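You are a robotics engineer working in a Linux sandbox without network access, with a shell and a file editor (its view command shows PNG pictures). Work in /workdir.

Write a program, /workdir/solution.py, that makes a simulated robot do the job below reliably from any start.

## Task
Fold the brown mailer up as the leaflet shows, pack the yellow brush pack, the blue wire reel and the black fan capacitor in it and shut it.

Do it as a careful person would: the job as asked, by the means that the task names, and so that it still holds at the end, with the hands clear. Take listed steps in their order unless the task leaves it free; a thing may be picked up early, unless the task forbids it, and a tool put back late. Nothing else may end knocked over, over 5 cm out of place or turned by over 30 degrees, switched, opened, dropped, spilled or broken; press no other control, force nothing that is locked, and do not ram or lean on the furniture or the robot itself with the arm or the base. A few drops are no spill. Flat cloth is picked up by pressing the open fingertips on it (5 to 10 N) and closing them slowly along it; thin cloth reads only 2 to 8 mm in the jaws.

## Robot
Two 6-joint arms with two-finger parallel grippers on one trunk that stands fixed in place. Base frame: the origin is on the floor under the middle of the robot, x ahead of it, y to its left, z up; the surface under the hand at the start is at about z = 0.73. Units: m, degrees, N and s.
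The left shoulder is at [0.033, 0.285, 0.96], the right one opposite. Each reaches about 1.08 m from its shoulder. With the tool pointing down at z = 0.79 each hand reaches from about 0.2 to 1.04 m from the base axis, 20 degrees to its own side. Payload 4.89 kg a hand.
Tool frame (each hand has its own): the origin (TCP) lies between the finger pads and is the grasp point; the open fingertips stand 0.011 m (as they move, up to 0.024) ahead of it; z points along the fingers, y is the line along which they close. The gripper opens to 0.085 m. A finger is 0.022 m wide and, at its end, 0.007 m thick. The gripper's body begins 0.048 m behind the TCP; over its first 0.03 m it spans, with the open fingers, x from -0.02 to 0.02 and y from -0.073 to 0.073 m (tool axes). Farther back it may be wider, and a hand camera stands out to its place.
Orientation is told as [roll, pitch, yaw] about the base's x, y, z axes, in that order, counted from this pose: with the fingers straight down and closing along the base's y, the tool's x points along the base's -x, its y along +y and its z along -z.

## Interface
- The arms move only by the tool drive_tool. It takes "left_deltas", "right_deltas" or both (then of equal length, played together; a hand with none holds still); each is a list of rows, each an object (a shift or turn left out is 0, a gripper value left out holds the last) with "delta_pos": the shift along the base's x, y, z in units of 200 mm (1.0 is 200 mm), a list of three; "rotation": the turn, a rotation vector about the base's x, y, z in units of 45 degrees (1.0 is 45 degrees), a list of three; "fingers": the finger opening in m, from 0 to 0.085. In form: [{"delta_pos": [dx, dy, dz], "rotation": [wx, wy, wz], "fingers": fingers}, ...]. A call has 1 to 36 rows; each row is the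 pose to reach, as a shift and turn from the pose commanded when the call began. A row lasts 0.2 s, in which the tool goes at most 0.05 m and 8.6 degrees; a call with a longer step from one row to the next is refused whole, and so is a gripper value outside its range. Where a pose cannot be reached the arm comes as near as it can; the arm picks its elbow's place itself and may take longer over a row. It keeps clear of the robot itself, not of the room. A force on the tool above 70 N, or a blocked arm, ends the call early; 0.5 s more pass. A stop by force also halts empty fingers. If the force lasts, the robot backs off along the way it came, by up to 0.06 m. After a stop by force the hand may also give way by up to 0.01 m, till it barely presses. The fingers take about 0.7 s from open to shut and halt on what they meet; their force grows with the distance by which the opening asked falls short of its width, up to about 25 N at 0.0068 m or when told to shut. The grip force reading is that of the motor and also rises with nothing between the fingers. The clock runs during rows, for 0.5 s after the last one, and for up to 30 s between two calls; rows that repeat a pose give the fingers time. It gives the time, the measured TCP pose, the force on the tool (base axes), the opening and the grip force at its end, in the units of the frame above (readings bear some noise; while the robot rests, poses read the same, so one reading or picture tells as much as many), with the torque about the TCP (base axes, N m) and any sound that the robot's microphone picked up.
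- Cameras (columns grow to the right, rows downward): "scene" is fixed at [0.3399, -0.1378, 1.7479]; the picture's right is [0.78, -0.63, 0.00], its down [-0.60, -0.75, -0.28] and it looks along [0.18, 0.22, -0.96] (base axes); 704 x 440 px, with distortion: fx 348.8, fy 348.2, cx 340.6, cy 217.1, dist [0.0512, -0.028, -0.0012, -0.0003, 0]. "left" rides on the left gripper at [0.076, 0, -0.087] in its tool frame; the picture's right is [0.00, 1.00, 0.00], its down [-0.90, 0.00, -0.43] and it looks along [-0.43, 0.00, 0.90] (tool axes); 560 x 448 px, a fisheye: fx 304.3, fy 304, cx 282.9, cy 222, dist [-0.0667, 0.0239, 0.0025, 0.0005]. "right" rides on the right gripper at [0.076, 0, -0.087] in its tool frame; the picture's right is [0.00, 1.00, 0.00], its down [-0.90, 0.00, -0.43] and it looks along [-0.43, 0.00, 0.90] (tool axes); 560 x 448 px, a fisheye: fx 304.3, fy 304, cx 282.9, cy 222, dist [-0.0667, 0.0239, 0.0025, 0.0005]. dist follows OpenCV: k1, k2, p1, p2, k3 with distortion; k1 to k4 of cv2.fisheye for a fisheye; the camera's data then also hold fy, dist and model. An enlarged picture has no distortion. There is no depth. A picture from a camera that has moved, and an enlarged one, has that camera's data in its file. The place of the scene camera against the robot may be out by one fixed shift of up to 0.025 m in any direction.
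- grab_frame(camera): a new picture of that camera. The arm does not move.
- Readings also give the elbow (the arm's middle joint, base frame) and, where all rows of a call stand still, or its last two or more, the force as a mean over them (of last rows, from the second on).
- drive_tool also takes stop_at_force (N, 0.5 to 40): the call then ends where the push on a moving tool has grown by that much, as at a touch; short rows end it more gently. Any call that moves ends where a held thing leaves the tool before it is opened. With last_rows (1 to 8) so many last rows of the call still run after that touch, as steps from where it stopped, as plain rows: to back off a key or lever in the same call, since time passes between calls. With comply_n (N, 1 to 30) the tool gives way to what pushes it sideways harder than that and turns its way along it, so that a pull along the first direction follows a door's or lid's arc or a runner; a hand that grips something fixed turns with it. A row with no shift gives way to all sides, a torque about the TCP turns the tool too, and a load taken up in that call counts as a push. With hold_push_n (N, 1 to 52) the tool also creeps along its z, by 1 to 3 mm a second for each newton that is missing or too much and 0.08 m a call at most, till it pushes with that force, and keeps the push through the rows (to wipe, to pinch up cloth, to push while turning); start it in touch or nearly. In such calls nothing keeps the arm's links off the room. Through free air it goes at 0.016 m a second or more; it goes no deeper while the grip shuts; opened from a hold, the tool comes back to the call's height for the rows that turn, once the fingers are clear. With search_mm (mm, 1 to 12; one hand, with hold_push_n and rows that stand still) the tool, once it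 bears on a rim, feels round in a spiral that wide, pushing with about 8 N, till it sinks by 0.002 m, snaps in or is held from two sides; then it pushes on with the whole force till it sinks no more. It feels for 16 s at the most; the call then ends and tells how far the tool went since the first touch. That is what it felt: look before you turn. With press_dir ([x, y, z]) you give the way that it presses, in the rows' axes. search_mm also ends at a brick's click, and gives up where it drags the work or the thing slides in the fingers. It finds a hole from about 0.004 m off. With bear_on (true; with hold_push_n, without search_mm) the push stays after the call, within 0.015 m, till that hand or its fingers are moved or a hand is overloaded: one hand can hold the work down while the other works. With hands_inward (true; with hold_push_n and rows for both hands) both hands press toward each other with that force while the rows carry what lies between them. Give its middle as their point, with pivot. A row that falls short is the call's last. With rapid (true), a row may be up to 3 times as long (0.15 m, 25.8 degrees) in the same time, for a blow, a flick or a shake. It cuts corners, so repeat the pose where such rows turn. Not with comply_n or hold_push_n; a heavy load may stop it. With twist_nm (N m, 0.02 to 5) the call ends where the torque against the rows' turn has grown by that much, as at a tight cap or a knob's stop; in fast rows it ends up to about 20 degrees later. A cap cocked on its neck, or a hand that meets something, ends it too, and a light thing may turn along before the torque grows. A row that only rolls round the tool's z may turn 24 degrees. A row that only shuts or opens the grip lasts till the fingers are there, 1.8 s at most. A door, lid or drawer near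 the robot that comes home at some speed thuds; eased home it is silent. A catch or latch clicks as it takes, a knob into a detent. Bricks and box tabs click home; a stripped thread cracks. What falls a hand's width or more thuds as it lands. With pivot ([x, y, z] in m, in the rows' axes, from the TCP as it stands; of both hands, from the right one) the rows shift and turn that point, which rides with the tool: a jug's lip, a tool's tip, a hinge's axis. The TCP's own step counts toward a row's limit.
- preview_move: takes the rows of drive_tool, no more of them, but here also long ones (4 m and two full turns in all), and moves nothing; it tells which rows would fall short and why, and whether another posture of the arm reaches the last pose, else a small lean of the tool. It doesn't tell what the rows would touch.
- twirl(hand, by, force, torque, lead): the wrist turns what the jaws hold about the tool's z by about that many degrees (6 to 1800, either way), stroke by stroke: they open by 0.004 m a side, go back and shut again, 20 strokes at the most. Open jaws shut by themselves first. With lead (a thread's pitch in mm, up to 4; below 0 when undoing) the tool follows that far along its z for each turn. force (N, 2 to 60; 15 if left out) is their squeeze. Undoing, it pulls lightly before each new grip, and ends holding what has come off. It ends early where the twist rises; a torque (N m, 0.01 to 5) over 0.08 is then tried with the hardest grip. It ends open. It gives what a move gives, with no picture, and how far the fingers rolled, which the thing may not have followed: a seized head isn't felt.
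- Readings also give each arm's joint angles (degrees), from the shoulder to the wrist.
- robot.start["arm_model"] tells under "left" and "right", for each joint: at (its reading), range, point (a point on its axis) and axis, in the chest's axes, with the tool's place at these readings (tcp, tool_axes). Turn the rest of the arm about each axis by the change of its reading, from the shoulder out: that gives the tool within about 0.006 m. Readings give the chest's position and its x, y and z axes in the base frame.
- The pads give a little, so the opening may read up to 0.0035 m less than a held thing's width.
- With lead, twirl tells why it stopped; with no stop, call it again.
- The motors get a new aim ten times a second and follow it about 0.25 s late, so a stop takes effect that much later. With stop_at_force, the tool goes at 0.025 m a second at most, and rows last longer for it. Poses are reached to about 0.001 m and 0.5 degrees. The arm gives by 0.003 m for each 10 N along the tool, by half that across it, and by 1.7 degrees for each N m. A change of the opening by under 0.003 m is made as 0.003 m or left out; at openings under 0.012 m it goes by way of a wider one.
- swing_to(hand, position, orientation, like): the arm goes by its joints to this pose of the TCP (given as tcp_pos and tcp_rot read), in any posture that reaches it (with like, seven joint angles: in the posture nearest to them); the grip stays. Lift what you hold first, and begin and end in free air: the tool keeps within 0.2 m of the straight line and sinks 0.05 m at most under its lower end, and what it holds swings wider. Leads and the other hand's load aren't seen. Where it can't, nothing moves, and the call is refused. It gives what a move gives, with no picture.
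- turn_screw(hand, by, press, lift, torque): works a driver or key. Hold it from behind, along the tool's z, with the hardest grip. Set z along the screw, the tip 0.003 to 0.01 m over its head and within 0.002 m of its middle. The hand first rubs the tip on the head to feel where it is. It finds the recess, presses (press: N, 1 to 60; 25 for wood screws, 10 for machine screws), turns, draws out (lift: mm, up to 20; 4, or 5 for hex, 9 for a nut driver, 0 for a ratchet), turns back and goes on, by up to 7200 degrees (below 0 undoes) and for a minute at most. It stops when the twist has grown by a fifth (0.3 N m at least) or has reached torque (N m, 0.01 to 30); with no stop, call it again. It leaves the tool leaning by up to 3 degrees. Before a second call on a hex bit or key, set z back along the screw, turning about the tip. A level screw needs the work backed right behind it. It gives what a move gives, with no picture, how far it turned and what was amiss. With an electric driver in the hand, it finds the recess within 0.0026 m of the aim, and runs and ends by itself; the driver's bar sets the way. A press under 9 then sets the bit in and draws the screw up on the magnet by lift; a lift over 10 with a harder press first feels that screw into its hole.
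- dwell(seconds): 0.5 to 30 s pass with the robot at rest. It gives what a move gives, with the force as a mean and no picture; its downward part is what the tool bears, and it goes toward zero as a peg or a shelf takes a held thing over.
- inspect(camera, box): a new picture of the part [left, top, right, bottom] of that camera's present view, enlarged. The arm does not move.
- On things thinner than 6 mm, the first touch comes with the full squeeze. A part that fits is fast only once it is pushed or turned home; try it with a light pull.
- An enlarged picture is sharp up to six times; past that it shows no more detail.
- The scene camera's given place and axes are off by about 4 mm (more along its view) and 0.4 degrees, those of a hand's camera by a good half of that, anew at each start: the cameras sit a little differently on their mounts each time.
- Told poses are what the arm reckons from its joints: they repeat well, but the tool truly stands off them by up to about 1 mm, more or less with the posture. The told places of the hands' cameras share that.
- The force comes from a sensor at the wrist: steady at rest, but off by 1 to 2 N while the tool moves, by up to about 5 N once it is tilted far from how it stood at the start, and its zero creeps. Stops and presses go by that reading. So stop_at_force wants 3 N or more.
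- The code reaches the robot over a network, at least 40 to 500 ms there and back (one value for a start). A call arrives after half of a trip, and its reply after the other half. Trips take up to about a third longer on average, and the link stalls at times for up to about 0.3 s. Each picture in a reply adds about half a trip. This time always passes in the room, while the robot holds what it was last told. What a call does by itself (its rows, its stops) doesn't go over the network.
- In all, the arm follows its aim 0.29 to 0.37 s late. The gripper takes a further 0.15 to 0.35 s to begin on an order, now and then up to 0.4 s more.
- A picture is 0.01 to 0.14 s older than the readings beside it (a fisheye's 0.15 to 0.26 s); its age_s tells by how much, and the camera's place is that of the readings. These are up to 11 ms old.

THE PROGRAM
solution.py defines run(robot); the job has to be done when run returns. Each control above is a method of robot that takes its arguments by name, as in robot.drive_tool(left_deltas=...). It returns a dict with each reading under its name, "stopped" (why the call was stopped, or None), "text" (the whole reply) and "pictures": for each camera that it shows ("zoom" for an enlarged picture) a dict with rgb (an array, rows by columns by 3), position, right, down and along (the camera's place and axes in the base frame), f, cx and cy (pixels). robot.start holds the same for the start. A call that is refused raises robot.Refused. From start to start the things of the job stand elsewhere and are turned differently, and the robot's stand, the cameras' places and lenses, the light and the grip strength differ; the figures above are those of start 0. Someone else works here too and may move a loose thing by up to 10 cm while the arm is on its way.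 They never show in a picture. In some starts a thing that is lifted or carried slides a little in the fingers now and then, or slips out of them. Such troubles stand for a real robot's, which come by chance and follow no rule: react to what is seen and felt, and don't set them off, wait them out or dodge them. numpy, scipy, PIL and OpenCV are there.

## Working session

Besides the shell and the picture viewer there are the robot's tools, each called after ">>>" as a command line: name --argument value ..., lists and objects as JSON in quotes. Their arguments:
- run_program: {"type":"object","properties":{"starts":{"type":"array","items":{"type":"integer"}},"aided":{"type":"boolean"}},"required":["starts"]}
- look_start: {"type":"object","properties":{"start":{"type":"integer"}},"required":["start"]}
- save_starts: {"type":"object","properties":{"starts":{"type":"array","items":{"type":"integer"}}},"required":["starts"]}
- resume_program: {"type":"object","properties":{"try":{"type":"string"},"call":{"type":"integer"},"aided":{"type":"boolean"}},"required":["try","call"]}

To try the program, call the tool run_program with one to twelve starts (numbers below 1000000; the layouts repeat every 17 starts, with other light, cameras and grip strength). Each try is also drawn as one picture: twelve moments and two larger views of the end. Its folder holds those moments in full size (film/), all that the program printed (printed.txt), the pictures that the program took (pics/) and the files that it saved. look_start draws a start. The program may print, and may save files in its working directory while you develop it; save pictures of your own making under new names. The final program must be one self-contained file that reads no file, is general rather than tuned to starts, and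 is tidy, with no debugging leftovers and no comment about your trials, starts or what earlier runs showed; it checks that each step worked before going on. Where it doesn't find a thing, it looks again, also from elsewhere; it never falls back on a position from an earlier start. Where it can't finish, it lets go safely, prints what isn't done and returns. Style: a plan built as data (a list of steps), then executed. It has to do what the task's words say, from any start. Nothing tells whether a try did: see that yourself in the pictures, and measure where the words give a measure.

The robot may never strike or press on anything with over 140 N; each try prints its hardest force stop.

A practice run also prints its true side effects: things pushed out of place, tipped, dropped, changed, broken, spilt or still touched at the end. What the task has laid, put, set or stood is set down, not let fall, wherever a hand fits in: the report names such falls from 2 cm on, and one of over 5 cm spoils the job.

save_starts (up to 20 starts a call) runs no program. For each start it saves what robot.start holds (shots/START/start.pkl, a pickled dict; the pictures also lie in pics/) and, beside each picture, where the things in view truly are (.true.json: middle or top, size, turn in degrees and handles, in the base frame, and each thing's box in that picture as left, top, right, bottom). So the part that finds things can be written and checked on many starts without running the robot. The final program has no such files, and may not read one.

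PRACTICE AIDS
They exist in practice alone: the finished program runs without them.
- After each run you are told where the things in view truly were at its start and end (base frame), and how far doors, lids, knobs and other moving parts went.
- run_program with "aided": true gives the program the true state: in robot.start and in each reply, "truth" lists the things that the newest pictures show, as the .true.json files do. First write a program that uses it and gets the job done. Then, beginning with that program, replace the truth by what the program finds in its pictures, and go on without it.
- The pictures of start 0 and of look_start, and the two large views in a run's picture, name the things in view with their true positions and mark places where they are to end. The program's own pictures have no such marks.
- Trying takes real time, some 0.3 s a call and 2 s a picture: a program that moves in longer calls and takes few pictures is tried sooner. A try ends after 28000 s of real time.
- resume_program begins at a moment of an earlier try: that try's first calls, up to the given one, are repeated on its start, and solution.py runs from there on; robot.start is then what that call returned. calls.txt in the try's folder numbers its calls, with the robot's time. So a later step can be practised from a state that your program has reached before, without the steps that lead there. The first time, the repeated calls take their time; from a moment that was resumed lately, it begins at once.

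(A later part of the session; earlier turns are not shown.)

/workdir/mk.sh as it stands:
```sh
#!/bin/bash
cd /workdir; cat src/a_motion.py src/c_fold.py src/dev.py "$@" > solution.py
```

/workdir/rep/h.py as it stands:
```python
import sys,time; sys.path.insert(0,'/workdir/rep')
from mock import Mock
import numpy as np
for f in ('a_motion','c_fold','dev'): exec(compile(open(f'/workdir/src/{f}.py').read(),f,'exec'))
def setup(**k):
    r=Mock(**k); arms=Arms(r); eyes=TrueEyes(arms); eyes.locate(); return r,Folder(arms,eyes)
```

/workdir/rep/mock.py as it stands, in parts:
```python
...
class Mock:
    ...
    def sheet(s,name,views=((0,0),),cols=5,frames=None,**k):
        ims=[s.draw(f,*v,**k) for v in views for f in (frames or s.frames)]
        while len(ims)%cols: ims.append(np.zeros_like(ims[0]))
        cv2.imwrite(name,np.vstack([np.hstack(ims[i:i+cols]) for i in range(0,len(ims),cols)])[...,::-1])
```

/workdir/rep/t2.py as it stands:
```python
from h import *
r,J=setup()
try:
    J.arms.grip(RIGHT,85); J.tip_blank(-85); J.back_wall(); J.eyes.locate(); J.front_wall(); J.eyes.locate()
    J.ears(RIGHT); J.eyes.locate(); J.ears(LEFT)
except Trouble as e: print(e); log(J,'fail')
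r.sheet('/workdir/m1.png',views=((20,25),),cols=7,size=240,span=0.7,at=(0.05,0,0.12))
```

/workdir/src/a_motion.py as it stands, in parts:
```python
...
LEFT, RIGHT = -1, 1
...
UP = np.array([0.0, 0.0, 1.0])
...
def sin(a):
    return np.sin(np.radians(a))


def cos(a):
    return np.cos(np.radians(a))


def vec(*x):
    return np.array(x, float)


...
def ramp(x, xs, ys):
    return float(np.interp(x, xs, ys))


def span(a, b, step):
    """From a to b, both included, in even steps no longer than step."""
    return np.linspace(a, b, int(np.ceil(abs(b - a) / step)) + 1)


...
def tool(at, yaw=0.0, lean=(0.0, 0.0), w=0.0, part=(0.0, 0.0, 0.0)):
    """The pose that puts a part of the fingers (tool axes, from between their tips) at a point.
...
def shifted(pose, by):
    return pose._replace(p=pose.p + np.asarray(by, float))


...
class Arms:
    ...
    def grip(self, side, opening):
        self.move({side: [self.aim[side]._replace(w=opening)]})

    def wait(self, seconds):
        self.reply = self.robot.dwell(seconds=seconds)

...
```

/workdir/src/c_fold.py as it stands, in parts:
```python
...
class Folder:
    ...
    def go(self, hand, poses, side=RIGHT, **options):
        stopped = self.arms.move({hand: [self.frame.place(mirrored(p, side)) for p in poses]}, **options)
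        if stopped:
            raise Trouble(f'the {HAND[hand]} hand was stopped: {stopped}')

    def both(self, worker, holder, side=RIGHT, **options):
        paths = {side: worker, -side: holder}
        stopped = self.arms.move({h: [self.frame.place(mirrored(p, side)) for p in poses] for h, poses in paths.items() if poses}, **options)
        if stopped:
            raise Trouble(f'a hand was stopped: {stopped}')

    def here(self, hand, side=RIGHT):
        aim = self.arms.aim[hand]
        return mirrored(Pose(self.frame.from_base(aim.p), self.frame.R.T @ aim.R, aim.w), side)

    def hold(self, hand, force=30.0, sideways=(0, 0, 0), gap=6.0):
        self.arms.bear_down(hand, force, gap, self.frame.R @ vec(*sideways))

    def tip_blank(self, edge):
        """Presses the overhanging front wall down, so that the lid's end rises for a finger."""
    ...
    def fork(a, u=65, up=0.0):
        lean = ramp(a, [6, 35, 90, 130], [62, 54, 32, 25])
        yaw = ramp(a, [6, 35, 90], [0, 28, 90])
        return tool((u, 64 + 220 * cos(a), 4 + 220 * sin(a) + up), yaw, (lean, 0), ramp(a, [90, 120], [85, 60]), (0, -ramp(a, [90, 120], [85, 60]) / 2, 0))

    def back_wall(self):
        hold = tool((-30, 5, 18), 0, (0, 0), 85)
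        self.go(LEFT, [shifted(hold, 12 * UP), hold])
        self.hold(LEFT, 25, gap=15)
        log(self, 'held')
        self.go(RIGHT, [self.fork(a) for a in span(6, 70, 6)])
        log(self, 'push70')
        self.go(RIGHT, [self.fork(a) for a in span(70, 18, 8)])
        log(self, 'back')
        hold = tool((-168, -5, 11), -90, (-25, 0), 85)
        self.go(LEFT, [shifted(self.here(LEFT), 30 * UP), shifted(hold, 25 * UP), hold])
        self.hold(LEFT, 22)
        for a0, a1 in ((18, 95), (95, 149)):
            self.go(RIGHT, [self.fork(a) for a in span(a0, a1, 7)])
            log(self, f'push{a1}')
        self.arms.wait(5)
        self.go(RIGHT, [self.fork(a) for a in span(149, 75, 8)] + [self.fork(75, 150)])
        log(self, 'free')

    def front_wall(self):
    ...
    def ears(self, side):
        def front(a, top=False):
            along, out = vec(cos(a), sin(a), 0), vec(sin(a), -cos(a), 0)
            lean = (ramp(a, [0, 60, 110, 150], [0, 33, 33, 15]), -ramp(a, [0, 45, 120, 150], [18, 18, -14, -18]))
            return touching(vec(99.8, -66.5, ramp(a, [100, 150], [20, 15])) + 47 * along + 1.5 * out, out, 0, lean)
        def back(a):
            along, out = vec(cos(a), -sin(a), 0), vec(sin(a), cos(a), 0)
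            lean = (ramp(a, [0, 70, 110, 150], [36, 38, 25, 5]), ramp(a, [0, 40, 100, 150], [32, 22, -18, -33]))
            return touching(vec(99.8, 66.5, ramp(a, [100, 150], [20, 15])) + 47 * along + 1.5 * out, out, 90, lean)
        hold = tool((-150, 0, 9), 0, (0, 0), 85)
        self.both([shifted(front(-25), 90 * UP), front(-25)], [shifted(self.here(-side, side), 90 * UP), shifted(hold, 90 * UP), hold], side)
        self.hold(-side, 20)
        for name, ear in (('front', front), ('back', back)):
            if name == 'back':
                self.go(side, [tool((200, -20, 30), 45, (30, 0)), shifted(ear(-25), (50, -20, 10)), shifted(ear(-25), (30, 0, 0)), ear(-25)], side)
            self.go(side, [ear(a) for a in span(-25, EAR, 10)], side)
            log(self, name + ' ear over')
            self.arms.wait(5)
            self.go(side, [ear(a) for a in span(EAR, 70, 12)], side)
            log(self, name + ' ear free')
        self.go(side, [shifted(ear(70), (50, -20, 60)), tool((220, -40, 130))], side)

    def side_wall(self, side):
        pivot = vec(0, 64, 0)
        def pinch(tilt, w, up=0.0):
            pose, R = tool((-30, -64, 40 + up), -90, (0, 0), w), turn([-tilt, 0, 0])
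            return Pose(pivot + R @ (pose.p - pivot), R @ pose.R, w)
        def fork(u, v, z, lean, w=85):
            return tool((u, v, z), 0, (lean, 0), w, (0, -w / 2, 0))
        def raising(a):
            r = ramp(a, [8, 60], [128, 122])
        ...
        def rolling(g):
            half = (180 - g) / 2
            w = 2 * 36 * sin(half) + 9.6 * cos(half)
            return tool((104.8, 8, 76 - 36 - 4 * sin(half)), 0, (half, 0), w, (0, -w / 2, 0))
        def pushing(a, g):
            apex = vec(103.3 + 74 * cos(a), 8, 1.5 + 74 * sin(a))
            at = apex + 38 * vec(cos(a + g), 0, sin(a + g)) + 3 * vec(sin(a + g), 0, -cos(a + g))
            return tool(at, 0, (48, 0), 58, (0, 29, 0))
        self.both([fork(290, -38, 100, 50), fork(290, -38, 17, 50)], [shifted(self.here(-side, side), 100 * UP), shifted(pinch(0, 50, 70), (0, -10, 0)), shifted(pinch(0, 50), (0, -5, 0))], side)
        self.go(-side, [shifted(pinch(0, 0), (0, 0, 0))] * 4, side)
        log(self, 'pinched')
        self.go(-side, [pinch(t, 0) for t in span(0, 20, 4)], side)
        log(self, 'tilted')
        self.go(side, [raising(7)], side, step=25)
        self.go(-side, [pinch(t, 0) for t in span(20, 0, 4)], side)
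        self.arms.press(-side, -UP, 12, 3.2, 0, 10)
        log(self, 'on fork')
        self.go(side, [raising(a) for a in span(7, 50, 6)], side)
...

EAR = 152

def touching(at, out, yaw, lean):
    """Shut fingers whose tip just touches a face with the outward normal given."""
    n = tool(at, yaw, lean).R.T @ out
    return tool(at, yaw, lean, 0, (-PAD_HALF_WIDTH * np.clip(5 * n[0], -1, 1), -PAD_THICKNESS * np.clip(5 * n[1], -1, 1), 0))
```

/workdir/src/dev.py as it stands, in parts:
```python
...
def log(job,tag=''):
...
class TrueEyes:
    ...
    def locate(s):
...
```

```bash
cd /workdir; python - <<'E'
import re
s=open('src/c_fold.py').read()
s=s.replace("""        lean = ramp(a, [6, 35, 90, 130], [62, 54, 32, 25])
        yaw = ramp(a, [6, 35, 90], [0, 28, 90])
        return tool((u, 64 + 220 * cos(a), 4 + 220 * sin(a) + up), yaw, (lean, 0),""","""        lean = ramp(a, [6, 50, 90, 130], [62, 55, 35, 25]), ramp(a, [20, 60, 90, 115], [0, 16, 12, 0])
        yaw = ramp(a, [6, 35, 90], [0, 28, 90])
        return tool((u, 64 + 220 * cos(a), 4 + 220 * sin(a) + up), yaw, lean,""")
s=s.replace("hold = tool((-168, -5, 11), -90, (-25, 0), 85)","hold = tool((-172, -8, 11), -90, (-25, 0), 85)")
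a=s.index("        hold = tool((-150, 0, 9), 0, (0, 0), 85)"); b=s.index("    def side_wall")
s=s[:a]+"""        hold = tool((-150, 0, 9), 0, (0, 0), 85) if side == RIGHT else tool((-150, 0, 9), -90, (0, 0), 85)
        self.both([shifted(back(-25), (70, -60, 100)), shifted(back(-25), (50, -20, 10)), shifted(back(-25), (30, 0, 0)), back(-25)],
                  [shifted(self.here(-side, side), 100 * UP), shifted(hold, 100 * UP), hold], side)
        self.hold(-side, 30)
        for name, ear in (('back', back), ('front', front)):
            if name == 'front':
                self.go(side, [shifted(back(70), (50, -10, 10)), shifted(ear(-25), (60, 10, 10)), ear(-25)], side)
            self.go(side, [ear(a) for a in span(-25, EAR, 10)], side)
            log(self, name + ' ear over')
            self.arms.wait(5)
            self.go(side, [ear(a) for a in span(EAR, 70, 12)], side)
            log(self, name + ' ear free')
        self.go(side, [shifted(ear(70), (40, 0, 0)), shifted(ear(70), (60, 0, 60))], side)

"""+s[b:]
open('src/c_fold.py','w').write(s)
E
cd rep; time python t2.py 2>&1 | cut -c1-520
```

```text
6 seesaw: F=-5 B=-2 lid=-1 | 527 0 753 -90.0 t14 L[-0. -2.6 2.9] R[-0. -0. -0.]
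       front wall / l padA 1; front wall / l padB 1 | gap 1000
9 on fork: B=1 lid=1 | 529 0 739 -90.0 t5 L[-0. -0. -0.] R[0.  0.1 -0.3]
       front wall / l padA 1; front wall / l padB 1; r padB / tuck flap 0 | gap 1000
12 held: B=7 lid=5 | 530 0 731 -89.8 t0 L[-0.3 1.1 23.6] R[0.3 -0.3 -0.9]
       r padB / tuck flap 0; r padwB / tuck flap 1; base / l padB 4; base / l padA 4 | gap 100
15 push70: B=66 lid=8 tuck=1 | 530 0 731 -89.8 t0 L[-0.3 1. 23.6] R[-0.2 0.8 -0.6]
       base / l padA 3; base / l padB 3; r padwB / tuck flap 2 | gap 49
17 back: B=23 | 530 0 731 -89.8 t0 L[-0.3 1. 23.6] R[0. 0. -0.]
       base / l padA 3; base / l padB 3; r padwB / tuck flap 1 | gap 49
26 push95: B=91 lid=7 tuck=1 lfe=1 lo=1 | 530 0 732 -89.9 t1 L[-0.1 -0.1 22.3] R[0.2 0.9 -0.3]
       r padwB / tuck flap 1; l padA / l wall top 7; l padB / l wall top 7; r padB / tuck flap 1 | gap 100
29 push149: B=138 lid=17 tuck=2 lbe=-5 rbe=-5 | 530 0 731 -90.1 t0 L[-0.1 -0.1 22.3] R[-0.2 1.5 1.1]
       r padB / tuck flap 2; l padA / l wall top 6; l padB / l wall top 6; base / l back ear 33; base / r back ear 33; l back ear / l outer wall 9; r back ear / r outer wall 9 | gap 100
37 free: B=79 lid=1 | 529 0 731 -90.1 t0 L[-0. -0.1 22.3] R[-0. -0. 0.]
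       base / l back ear 29; base / r back ear 29; r padB / tuck flap 2; l back ear / l outer wall 6; r back ear / r outer wall 6; l padA / l wall top 6; l padB / l wall top 6 | gap 100
44 held: B=76 lid=1 | 529 0 731 -90.1 t0 L[0.  0.6 35.2] R[0. -0. -0.]
       base / l padA 6; base / l padB 9; l outer wall / l padA 4 | gap 100
45 push30: F=33 B=76 lid=1 | 529 0 731 -90.1 t0 L[0.  0.8 35.2] R[0.3 -3.5 -1.9]
       base / l padA 5; base / l padB 9; l outer wall / l padA 4; front wall / r padwB 3; front wall / r padwA 5 | gap 96
49 push143: F=139 B=75 lfe=-6 rfe=-6 | 529 0 731 -90.0 t0 L[0.  0.8 35.2] R[-0. -4.7 8.7]
       base / l padA 5; base / l padB 9; front wall / r padwA 3; front wall / r padwB 2; l outer wall / l padA 4; front wall / r padA 3; front wall / r padB 3; base / l front ear 49; base / r front ear 49; l front ear / l outer wall 11; r front ear / r outer wall 11 | gap 42
56 free: F=83 B=73 | 529 0 731 -90.0 t0 L[0.  0.9 35.2] R[0. 0. -0.]
       base / l front ear 45; base / r front ear 45; base / l padA 9; base / l padB 9; front wall / r padA 3; front wall / r padB 2; l front ear / l outer wall 5; r front ear / r outer wall 5; l outer wall / l padA 4 | gap 43
66 back ear over: F=78 B=83 lid=1 rbe=151 | 530 0 731 -90.1 t0 L[-0. -0. 28.2] R[0.9 -0.9 0.9]
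       base / l padA 2; base / l padB 2; l outer wall / l padB 2; l inner wall / l padA 4; r back ear / r followerA 3; l lid wing / l sidebox 0; r back ear / r padA 3; r back ear / r padwA 2; r back ear / r padwB 2; r back ear / r padB 2 | gap 89
73 back ear free: F=76 B=78 lid=1 rbe=90 | 530 0 731 -90.0 t0 L[-0.  0. 28.2] R[0. -0. 0.]
       base / l padB 2; r back ear / r padB 1; l outer wall / l padB 2; l inner wall / l padA 4 | gap 100
81 front ear over: F=85 B=76 lid=1 rfe=152 rbe=90 | 530 0 731 -90.0 t0 L[-0.  0. 28.2] R[0.9 0.9 0.9]
       base / l padB 2; l outer wall / l padB 2; l inner wall / l padA 4; r front ear / r linkA 1; r front ear / r padwA 2; r front ear / r padA 2; r followerA / r front ear 2; r back ear / r linkA 3 | gap 100
88 front ear free: F=80 B=73 rfe=90 rbe=85 | 530 0 731 -90.1 t0 L[-0.1 -0. 28.2] R[0. 0. -0.]
       base / l padB 2; r front ear / r padA 1; r front ear / r padwA 1; l outer wall / l padB 2; l inner wall / l padA 4; r back ear / r linkB 2; r followerA / r front ear 0 | gap 100
the right hand met 6.1 N where it should meet 30.0 N
98 fail: F=76 B=92 lid=1 rfe=87 rbe=74 | 536 -23 731 -93.4 t0 L[-0. -0. -0.] R[6.7 -27.2 63.9]
       base / l padB 2; l outer wall / l padB 4; l inner wall / l padA 9; l back ear / l followerB 1; r back ear / r linkB 72; r back ear / r outer wall 12 | gap 100
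real	0m11.337s
user	0m11.372s
sys	0m0.095s
```

```bash
cd /workdir/rep; cat > t3.py <<'E'
from h import *
r,J=setup(folds={'front wall':140,'back wall':140,'right front ear':152,'right back ear':152},angles={'front wall':80,'back wall':75,'right front ear':90,'right back ear':86})
try:
    J.both([tool((220,-60,130),0,(20,-10))],[tool((-150,0,100),0,(0,0),85)]); J.go(LEFT,[tool((-150,0,6),0,(0,0),85)])
    r.rec=2; J.ears(LEFT)
except Trouble as e: print(e); log(J,'fail')
r.sheet('/workdir/m1.png',views=((0,25),),cols=6,size=260,span=0.7,at=(0.05,0,0.12),frames=r.frames[:12])
E
python t3.py | cut -c1-500
```

```text
12 back ear over: F=77 B=85 rfe=87 lbe=152 rbe=85 | 530 0 731 -90.0 t0 L[-0.9 -1.  0.9] R[0.1 -0. 28.3]
       r outer wall / r padA 4; r outer wall / r padB 4; l back ear / l followerB 3; r couplerB / r lid wing 1; l back ear / l padB 2; l back ear / l padwB 2; l back ear / l padwA 2; l back ear / l padA 2 | gap 100
20 back ear free: F=77 B=81 rfe=86 lbe=91 rbe=85 | 530 0 731 -90.2 t0 L[-0. -0. 0.] R[0.1 0. 28.3]
       l back ear / l padA 1; r outer wall / r padA 4; r outer wall / r padB 4 | gap 100
28 front ear over: F=86 B=78 lfe=152 rfe=86 lbe=91 rbe=84 | 530 0 731 -90.1 t0 L[-0.9 0.9 0.8] R[0.1 0. 28.2]
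       r outer wall / r padA 4; r outer wall / r padB 4; l front ear / l linkB 1; l front ear / l padwB 3; l front ear / l padB 2; l followerB / l front ear 2; l back ear / l linkB 1 | gap 100
35 front ear free: F=80 B=75 lfe=90 rfe=85 lbe=75 rbe=84 | 530 1 731 -89.8 t0 L[-0. 0. -0.] R[0.2 -0. 28.2]
       l front ear / l padwB 1; r outer wall / r padA 4; r outer wall / r padB 4; l front ear / l padB 1; l back ear / l linkA 4 | gap 100
```

View /workdir/m1.png

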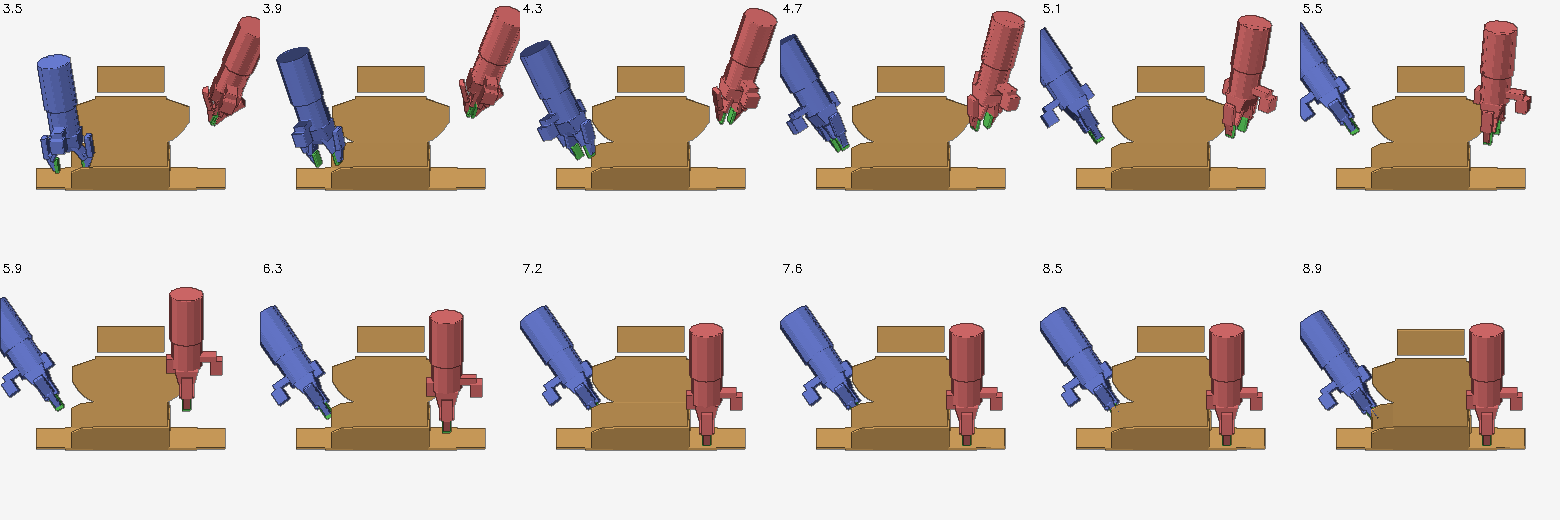

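```bash
cd /workdir; python - <<'E'
s=open('src/c_fold.py').read()
s=s.replace("""            lean = (ramp(a, [0, 60, 110, 150], [0, 33, 33, 15]), -ramp(a, [0, 45, 120, 150], [18, 18, -14, -18]))
            return touching(vec(99.8, -66.5, ramp(a, [100, 150], [20, 15])) + 47 * along + 1.5 * out, out, 0, lean)""",
"""            lean = (ramp(a, [0, 60, 110, 150], [0, 33, 30, 10]), ramp(a, [0, 45, 110, 150], [-18, -18, 0, 14]))
            return touching(vec(99.8, -66.5, ramp(a, [100, 150], [20, 15])) + 43 * along + 1.5 * out, out, 0, lean)""")
s=s.replace("""            self.go(side, [ear(a) for a in span(EAR, 70, 12)], side)
""","""            self.go(side, [ear(a) for a in span(EAR, 70 if name == 'back' else 100, 12)], side)
""")
s=s.replace("[shifted(ear(70), (40, 0, 0)), shifted(ear(70), (60, 0, 60))]","[shifted(ear(100), (35, -5, 65)), shifted(ear(100), (90, -20, 90))]")
s=s.replace("EAR = 152","EAR = 156")
open('src/c_fold.py','w').write(s)
E
cd rep; cat > t2.py <<'E'
from h import *
r,J=setup()
try:
    J.arms.grip(RIGHT,85); J.tip_blank(-85); J.back_wall(); J.eyes.locate(); J.front_wall(); J.eyes.locate()
    J.ears(RIGHT); J.eyes.locate(); J.ears(LEFT); r.frames=[]; J.eyes.locate(); J.side_wall(LEFT)
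except Trouble as e: print(e); log(J,'fail')
r.sheet('/workdir/m1.png',views=((0,15),),cols=6,size=260,span=0.6,at=(0.0,0.06,0.12))
E
time python t2.py 2>&1 | cut -c1-520 | tail -n +23
```

```text
56 free: F=83 B=73 | 529 0 731 -90.0 t0 L[0.  0.9 35.2] R[0. 0. -0.]
       base / l front ear 45; base / r front ear 45; base / l padA 9; base / l padB 9; front wall / r padA 3; front wall / r padB 2; l front ear / l outer wall 5; r front ear / r outer wall 5; l outer wall / l padA 4 | gap 43
66 back ear over: F=78 B=81 lid=1 rbe=155 | 529 0 731 -90.0 t0 L[-0. -0. 28.2] R[0.8 -1.  1. ]
       base / l padA 2; base / l padB 4; l outer wall / l padB 2; l inner wall / l padA 4; r back ear / r followerA 2; l lid wing / l sidebox 0; r back ear / r padA 4; r back ear / r outer wall 3; r lid wing / r sidebox 2; r back ear / r padwA 2; r back ear / r padwB 2; r back ear / r padB 2 | gap 89
73 back ear free: F=76 B=78 lid=1 rbe=92 | 530 1 731 -89.9 t0 L[0.  0. 28.2] R[0. -0. 0.]
       base / l padB 2; r back ear / r padB 1; l outer wall / l padB 2; l inner wall / l padA 4 | gap 100
81 front ear over: F=83 B=75 lid=1 rfe=154 rbe=90 | 530 1 731 -90.0 t0 L[0.  0. 28.2] R[1.1 1. 0.9]
       base / l padB 2; l outer wall / l padB 2; l inner wall / l padA 4; r front ear / r linkA 1; r front ear / r padwA 3; r front ear / r padA 3; r followerA / r front ear 2 | gap 100
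88 front ear free: F=78 B=73 rfe=99 rbe=88 | 530 1 731 -90.2 t0 L[-0. -0. 28.2] R[0.3 -0.  0.1]
       base / l padB 2; r front ear / r padwA 1; l outer wall / l padB 2; l inner wall / l padA 4; r front ear / r padA 1; r followerA / r front ear 1 | gap 100
99 back ear over: F=75 B=75 lid=1 lfe=-1 rfe=89 rbe=88 | 530 -23 731 -94.3 t0 L[0. -0. -0.] R[0.  0. 28.3]
       base / l padB 2; l outer wall / l padB 4; l inner wall / l padA 9; l back ear / l followerB 1; r outer wall / r padA 4; r outer wall / r padB 4; l back ear / l padB 1; l couplerB / l front ear 1 | gap 100
106 back ear free: F=74 B=74 lid=1 lfe=-1 rfe=87 rbe=88 | 530 -23 731 -94.3 t0 L[-0. -0. 0.] R[0.  0. 28.3]
       r outer wall / r padA 4; r outer wall / r padB 4; l couplerB / l front ear 0 | gap 100
114 front ear over: F=80 B=73 lid=1 lfe=133 rfe=86 rbe=88 | 528 -24 731 -93.3 t0 L[-1.7 1.6 1.3] R[3.2 -0.4 28.3]
       r outer wall / r padA 4; r outer wall / r padB 4; l followerB / l front ear 2; l front ear / l padB 12; l couplerB / l front ear 2 | gap 100
121 front ear free: F=76 B=71 lid=1 lfe=77 rfe=85 rbe=88 | 527 -24 731 -92.9 t0 L[-0. 0. -0.] R[2.7 -0.4 28.3]
       l front ear / l padB 2; r outer wall / r padA 4; r outer wall / r padB 4; l followerB / l front ear 1; l couplerB / l front ear 1 | gap 100
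126 pinched: F=90 B=70 lfe=75 rfe=85 rbe=88 | 527 -24 731 -92.9 t0 L[0. -0. -0.] R[0. 0. 0.1]
       r outer wall / r padA 4; r outer wall / r padB 4; front wall / r padA 6; front wall / r padB 6 | gap 100
127 tilted: F=90 B=70 lfe=74 rfe=85 rbe=87 | 531 -24 753 -92.9 t20 L[0. -0. -0.] R[0. -0.  0.3]
       front wall / r padA 6; front wall / r padB 6 | gap 100
132 on fork: F=90 B=69 lfe=73 rfe=85 rbe=87 lo=2 lt=11 li=10 | 527 -25 731 -93.5 t0 L[-0.6 -0.5 -1.6] R[-0.8 0.6 14.9]
       front wall / r padA 9; front wall / r padB 9; l back ear / l outer wall 5; l inner wall / l padwA 1; front wall / r padwB 1; front wall / r padwA 1; l inner wall / l padA 2 | gap 100
134 raise50: F=90 B=69 lfe=73 rfe=84 rbe=87 lt=26 | 528 -25 731 -93.5 t0 L[-0. 0. -0.] R[-0.7 0.7 14.2]
       front wall / r padA 9; front wall / r padwA 1; front wall / r padB 9; front wall / r padwB 1; l back ear / l outer wall 9; l inner wall / l padA 3 | gap 100
138 bent: F=90 B=69 lfe=72 rfe=84 rbe=86 lt=22 | 528 -25 731 -93.4 t0 L[-0. 0. -0.] R[-0.7 0.8 13.1]
       front wall / r padA 9; front wall / r padwA 1; front wall / r padB 9; front wall / r padwB 1 | gap 19
141 free: F=90 B=69 lfe=71 rfe=84 rbe=86 lt=21 | 528 -25 731 -93.4 t0 L[0. 0. 0.] R[-0.6 0.8 12.2]
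       front wall / r padA 9; front wall / r padwA 1; front wall / r padB 9; front wall / r padwB 1 | gap 19
143 again: F=90 B=69 lfe=71 rfe=84 rbe=86 lt=20 | 528 -25 731 -93.4 t0 L[-0. 0. -0.] R[-0.6 0.8 11.7]
       front wall / r padA 9; front wall / r padwA 1; front wall / r padB 9; front wall / r padwB 1 | gap 100
146 pushed: F=90 B=69 lfe=71 rfe=84 rbe=86 lt=19 | 528 -25 731 -93.3 t0 L[-0. -0. -0.] R[-0.5 0.8 11. ]
       front wall / r padA 8; front wall / r padwA 1; front wall / r padB 9; front wall / r padwB 1 | gap 72
149 roll150: F=90 B=69 lfe=70 rfe=84 rbe=85 lt=19 | 528 -25 731 -93.3 t0 L[0. -0. 0.] R[-0.5 0.8 10.4]
       front wall / r padA 8; front wall / r padwA 0; front wall / r padB 9; front wall / r padwB 1 | gap 53
151 squeezed: F=90 B=69 lfe=70 rfe=84 rbe=85 lt=19 | 528 -25 731 -93.3 t0 L[-0. 0. -0.] R[-0.4 0.8 9.9]
       front wall / r padA 8; front wall / r padwA 0; front wall / r padB 9; front wall / r padwB 1 | gap 0
156 done: F=83 B=69 lfe=70 rfe=84 rbe=85 lt=18 | 527 -25 731 -92.9 t0 L[-0. -0. -0.] R[0. -0. -0.]
       front wall / r padA 8; front wall / r padwA 0; front wall / r padB 8; front wall / r padwB 0 | gap 42
real	0m16.346s
user	0m16.468s
sys	0m0.054s
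```

View /workdir/m1.png

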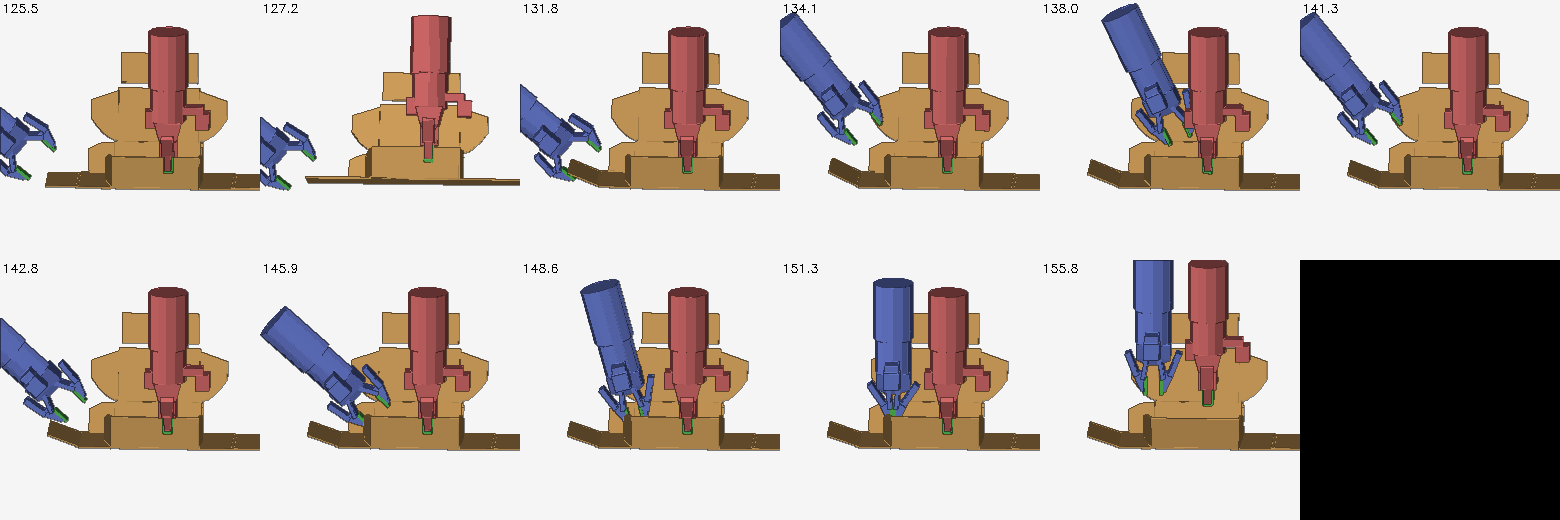

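```bash
cd /workdir; python - <<'E'
s=open('src/c_fold.py').read()
a=s.index("        hold = tool((-150, 0, 9), 0, (0, 0), 85) if side"); b=s.index("        for name, ear in (('back'")
s=s[:a]+"""        hold = tool((-150, -12, 9), 0, (0, 0), 85) if side == RIGHT else tool((-152, -8, 9), -90, (0, 0), 80)
        self.go(-side, [shifted(self.here(-side, side), 100 * UP), shifted(hold, (-20, -10, 100)), hold], side)
        self.hold(-side, 30)
        self.go(side, [shifted(self.here(side, side), 100 * UP), tool((250, -20, 120), 45, (15, 0)), shifted(back(-25), (70, -10, 40)), shifted(back(-25), (30, 0, 0)), back(-25)], side)
"""+s[b:]
s=s.replace("""        self.both([fork(290, -38, 100, 50), fork(290, -38, 17, 50)], [shifted(self.here(-side, side), 100 * UP), shifted(pinch(0, 50, 70), (0, -10, 0)), shifted(pinch(0, 50), (0, -5, 0))], side)
""","""        self.both([shifted(self.here(side, side), 60 * UP), fork(290, -38, 100, 50), fork(290, -38, 17, 50)], [shifted(self.here(-side, side), 100 * UP), shifted(pinch(0, 50, 70), (0, -10, 0)), shifted(pinch(0, 50), (0, -5, 0))], side)
""")
open('src/c_fold.py','w').write(s)
E
cd rep; time python t2.py 2>&1 | cut -c1-520 | tail -n +25
```

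```text
68 back ear over: F=77 B=81 lid=1 rbe=155 | 529 1 731 -90.1 t0 L[-0. -0.2 28.2] R[0.9 -1.  1. ]
       base / l padA 2; base / l padB 4; l outer wall / l padB 2; l inner wall / l padA 4; r back ear / r followerA 3; r back ear / r padA 5; r back ear / r outer wall 4; r lid wing / r sidebox 3; r back ear / r padwA 2; r back ear / r padwB 2; r back ear / r padB 2 | gap 85
76 back ear free: F=76 B=78 lid=1 rbe=91 | 530 2 731 -90.0 t0 L[0.3 -0.1 28. ] R[0. -0. 0.]
       base / l padB 2; r back ear / r padB 2; l outer wall / l padB 2; l inner wall / l padA 4 | gap 100
84 front ear over: F=83 B=75 lid=1 rfe=154 rbe=89 | 530 3 731 -90.1 t0 L[0.3 -0.1 28.1] R[1. 1. 1.]
       base / l padB 2; l outer wall / l padB 2; l inner wall / l padA 4; r front ear / r linkA 1; r front ear / r padwA 3; r front ear / r padA 2; r followerA / r front ear 3; r couplerA / r front ear 2 | gap 100
91 front ear free: F=78 B=74 lid=1 rfe=97 rbe=88 | 530 3 731 -90.3 t0 L[0.4 -0.1 28.1] R[0.3 -0.1 0.1]
       base / l padB 2; r front ear / r padwA 1; l outer wall / l padB 2; l inner wall / l padA 4; r front ear / r padA 1; r followerA / r front ear 1 | gap 100
106 back ear over: F=76 B=81 lid=1 rfe=87 lbe=156 rbe=85 | 529 4 731 -90.4 t0 L[-0.9 -1.  0.9] R[0.1 0. 28.2]
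       base / l padB 2; l outer wall / l padB 2; l inner wall / l padA 4; r outer wall / r padA 4; r outer wall / r padB 4; l back ear / l followerB 3; base / r back ear 1; r back ear / r outer wall 0; l back ear / l padB 3; l lid wing / l sidebox 2; r couplerB / r lid wing 0; l back ear / l padwB 1; l back ear / l padwA 2; l back ear / l padA 2 | gap 100
113 back ear free: F=75 B=78 lid=1 rfe=86 lbe=91 rbe=85 | 530 1 731 -90.3 t0 L[-0. -0. 0.] R[-0.1 0. 28.2]
       l back ear / l padA 2; r outer wall / r padA 4; r outer wall / r padB 4 | gap 100
121 front ear over: F=83 B=75 lid=1 lfe=154 rfe=85 lbe=88 rbe=85 | 530 1 731 -90.3 t0 L[-1. 1. 1.] R[-0.  0. 28.2]
       r outer wall / r padA 4; r outer wall / r padB 4; l front ear / l linkB 1; l front ear / l padwB 3; l front ear / l padB 2; l followerB / l front ear 3; l couplerB / l front ear 2 | gap 100
128 front ear free: F=79 B=74 lid=1 lfe=98 rfe=84 lbe=87 rbe=84 | 529 1 731 -90.2 t0 L[-0.3 -0.1 0. ] R[0. -0. 28.2]
       l front ear / l padwB 1; r outer wall / r padA 4; r outer wall / r padB 4; l front ear / l padB 1; l followerB / l front ear 1 | gap 100
133 pinched: F=90 B=72 lfe=90 rfe=84 lbe=86 rbe=84 | 529 1 731 -90.2 t0 L[0. 0. -0.] R[0. -0.  0.1]
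       r outer wall / r padA 4; r outer wall / r padB 4; front wall / r padA 6; front wall / r padB 6 | gap 100
134 tilted: F=90 B=71 lfe=89 rfe=84 lbe=86 rbe=84 | 534 1 753 -90.2 t20 L[0. 0. -0.] R[-0. -0.  0.3]
       front wall / r padA 6; front wall / r padB 6 | gap 100
138 on fork: F=90 B=70 lfe=88 rfe=84 lbe=85 rbe=84 lo=8 lt=5 li=4 | 530 0 731 -90.6 t0 L[-0.6 -0.4 -0.6] R[0.1 0.5 13.5]
       front wall / r padA 8; front wall / r padB 8; l inner wall / l padwA 1; l inner wall / l padA 1; front wall / r padwB 0; front wall / r padwA 0 | gap 100
140 raise50: F=90 B=70 lfe=88 rfe=84 lbe=85 rbe=84 lo=46 lt=5 li=4 | 530 0 731 -90.6 t0 L[-0.9 -0.7 -0.7] R[0.1 0.5 12.5]
       front wall / r padA 8; front wall / r padB 8; front wall / r padwB 0; l inner wall / l padA 2; front wall / r padwA 0 | gap 100
144 bent: F=90 B=70 lfe=90 rfe=83 lbe=101 rbe=84 lo=90 lt=55 li=21 | 530 0 731 -90.6 t0 L[0.8 -0.6 7.1] R[0.3 0.6 10.9]
       front wall / r padA 8; front wall / r padB 8; front wall / r padwB 0; l inner wall / l padA 5; front wall / r padwA 0; l back ear / l wall top 1; l front ear / l outer wall 4; l back ear / l inner wall 32 | gap 19
148 free: F=90 B=70 lfe=89 rfe=83 lbe=90 rbe=84 lo=50 lt=25 li=4 | 530 0 731 -90.5 t0 L[0. -0. 0.] R[-0.1 0.7 10.2]
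       front wall / r padA 8; front wall / r padB 8; front wall / r padwB 0; l back ear / l inner wall 18; l inner wall / l padA 4 | gap 19
149 again: F=90 B=70 lfe=89 rfe=83 lbe=90 rbe=84 lo=50 lt=23 li=3 | 530 0 731 -90.5 t0 L[-0.2 0. -0. ] R[-0.2 0.7 10.1]
       front wall / r padA 8; front wall / r padB 8; l followerB / l inner wall 1 | gap 100
152 pushed: F=90 B=70 lfe=90 rfe=83 lbe=99 rbe=84 lo=90 lt=50 li=30 | 530 0 731 -90.5 t0 L[-3.3 -0.3 6.6] R[0.1 0.6 9. ]
       front wall / r padA 8; front wall / r padB 8; l followerB / l inner wall 0; l inner wall / l padB 5; l back ear / l wall top 1; l front ear / l outer wall 5; l back ear / l inner wall 37 | gap 73
155 roll150: F=90 B=70 lfe=90 rfe=83 lbe=89 rbe=83 lo=89 lt=20 li=102 | 530 0 731 -90.5 t0 L[1.9 -0. 36.1] R[0.2 0.5 8.4]
       front wall / r padA 8; front wall / r padB 8; l front ear / l outer wall 7; l back ear / l inner wall 381; l inner wall / l padB 26; l outer wall / l padA 12; l back ear / l wall top 212; l back ear / l outer wall 2 | gap 52
158 squeezed: F=90 B=71 lfe=89 rfe=83 lbe=89 rbe=83 lo=89 lt=21 li=106 | 530 0 731 -90.5 t0 L[16.8 -0.3 50.3] R[-0.7 0.6 7.7]
       front wall / r padA 8; front wall / r padB 8; l back ear / l outer wall 7; l back ear / l wall top 318; l back ear / l inner wall 529; l outer wall / l padA 11; l inner wall / l padB 35 | gap 0
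162 done: F=83 B=71 lfe=89 rfe=83 lbe=87 rbe=83 lo=51 lt=22 li=60 | 530 1 731 -90.1 t0 L[0. -0. -0.] R[0. -0. -0.]
       front wall / r padA 8; front wall / r padB 9; l back ear / l outer wall 7; l back ear / l wall top 317; l back ear / l inner wall 499; l outer wall / l padA 12; l inner wall / l padB 34; front wall / r padwA 0; front wall / r padwB 0 | gap 33
real	0m17.244s
user	0m17.373s
sys	0m0.056s
```

View /workdir/m1.png

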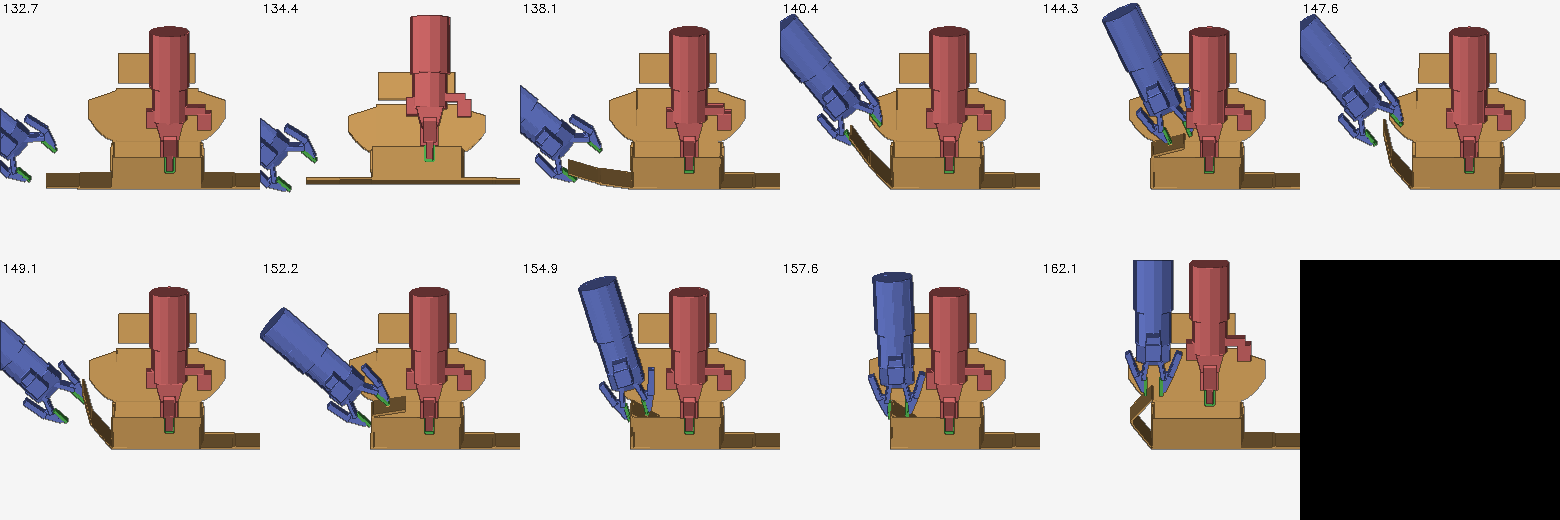

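```bash
cd /workdir; cat > /tmp/lay2.py <<'E'
import json,numpy as np,cv2,glob
XE=[392,556,344,400,352,496,436,464,412,496,460,552,388,512,512,348,508]
import sys; sys.path.insert(0,'rep'); from mock import P
ims=[]
for s in range(17):
    T={}
    for f in glob.glob(f'shots/{s}/pics/*.true.json'):
        for t in json.load(open(f))['things']: T[t['name']]=t
    im=np.full((330,400,3),255,np.uint8); k=0.33
    px=lambda x,y:(int(200-y*k),int(300-(x-XE[s])*k))
    cv2.line(im,px(XE[s],600),px(XE[s],-600),(0,0,0))
    def blank(c,yaw,col):
        R=np.array([[np.cos(yaw),-np.sin(yaw)],[np.sin(yaw),np.cos(yaw)]])
        for n in P: cv2.polylines(im,[np.array([px(*(R@p+c)) for p in P[n][3]])],True,col)
    m=T['brown mailer']; blank(np.array(m['centre'][:2])*1000,np.radians(m['yaw']),(60,120,200))
    blank(np.array([XE[s]+85,m['centre'][1]*1000]),-np.pi/2,(200,200,200))
    for n,t in T.items():
        if 'mailer' in n or 'size' not in t: continue
        c=np.array(t.get('centre',t.get('top'))[:2])*1000; a=np.radians(t['yaw']); R=np.array([[np.cos(a),-np.sin(a)],[np.sin(a),np.cos(a)]])
        cv2.fillPoly(im,[np.array([px(*(R@(np.array(q)*t['size'][:2]*500)+c)) for q in((1,1),(1,-1),(-1,-1),(-1,1))])],(0,200,230) if 'yellow' in n else (200,50,0) if 'blue' in n else (0,0,0) if 'black' in n else (0,0,255))
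        if not any(w in n for w in('yellow','blue','black')): print(s,n,c,t['size'])
    cv2.putText(im,str(s),(5,20),0,0.6,(0,0,0)); ims.append(im[90:])
ims+= [ims[0]*0]*3
cv2.imwrite('m1.png',np.vstack([np.hstack(ims[i:i+4]) for i in range(0,20,4)]))
E
python /tmp/lay2.py; python - <<'E'
import pickle
s=pickle.load(open('/workdir/shots/4/start.pkl','rb'))
print(s.keys()); print(s['arm_model'])
E
```

```text
dict_keys(['stopped', 'text', 'clock', 'left_tcp_pos', 'left_tcp_rot', 'left_contact_force', 'left_wrist_torque', 'left_gripper_width', 'left_finger_force', 'left_joint angles', 'left_elbow', 'right_tcp_pos', 'right_tcp_rot', 'right_contact_force', 'right_wrist_torque', 'right_gripper_width', 'right_finger_force', 'right_joint angles', 'right_elbow', 'chest position', 'chest axes', 'pictures', 'arm_model'])
{'left': {'at': [9.29, 0.68, 0.0, 101.45, 102.14, 90.0, 9.3], 'range': [[-170.0, 170.0], [-95.0, 112.0], [0.0, 0.0], [2.0, 164.0], [-66.0, 273.0], [-170.0, 170.0], [-175.0, 175.0]], 'point': [[0.06, 0.42, 0.0], [0.0377, 0.2838, 0.0], [0.0377, 0.2838, 0.0], [0.0639, 0.4123, 0.425], [0.4421, 0.3504, 0.3426], [0.4216, 0.2251, 0.3426], [0.5203, 0.2089, 0.2426]], 'axis': [[0.0, 0.0, -1.0], [0.1614, 0.9869, 0.0], [0.0, 0.0, 0.0], [0.1614, 0.9869, 0.0], [-0.1614, -0.9869, 0.0], [0.9869, -0.1614, 0.0002], [-0.0001, 0.0, 1.0]], 'slides': [False, False, False, False, False, False, False], 'tcp': [0.5203, 0.2089, 0.1006], 'tool_axes': [[-1.0, -0.0001, -0.0001], [-0.0001, 1.0, 0.0], [0.0001, 0.0, -1.0]]}, 'right': {'at': [6.67, 21.1, 0.0, 88.79, 109.94, 89.98, 6.58], 'range': [[-170.0, 170.0], [-95.0, 112.0], [0.0, 0.0], [2.0, 164.0], [-66.0, 273.0], [-170.0, 170.0], [-175.0, 175.0]], 'point': [[0.06, -0.42, 0.0], [0.044, -0.2829, 0.0], [0.044, -0.2829, 0.0], [0.2111, -0.3953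, 0.3965], [0.5773, -0.3525, 0.2632], [0.5625, -0.2264, 0.2632], [0.6619, -0.2147, 0.1632]], 'axis': [[0.0, 0.0, 1.0], [-0.1161, 0.9932, 0.0], [0.0, 0.0, 0.0], [-0.1161, 0.9932, 0.0], [0.1161, -0.9932, 0.0], [-0.9932, -0.1161, -0.0009], [0.0008, 0.0004, -1.0]], 'slides': [False, False, False, False, False, False, False], 'tcp': [0.662, -0.2147, 0.0212], 'tool_axes': [[-1.0, -0.0014, -0.0008], [-0.0014, 1.0, 0.0004], [0.0008, 0.0004, -1.0]]}}
```

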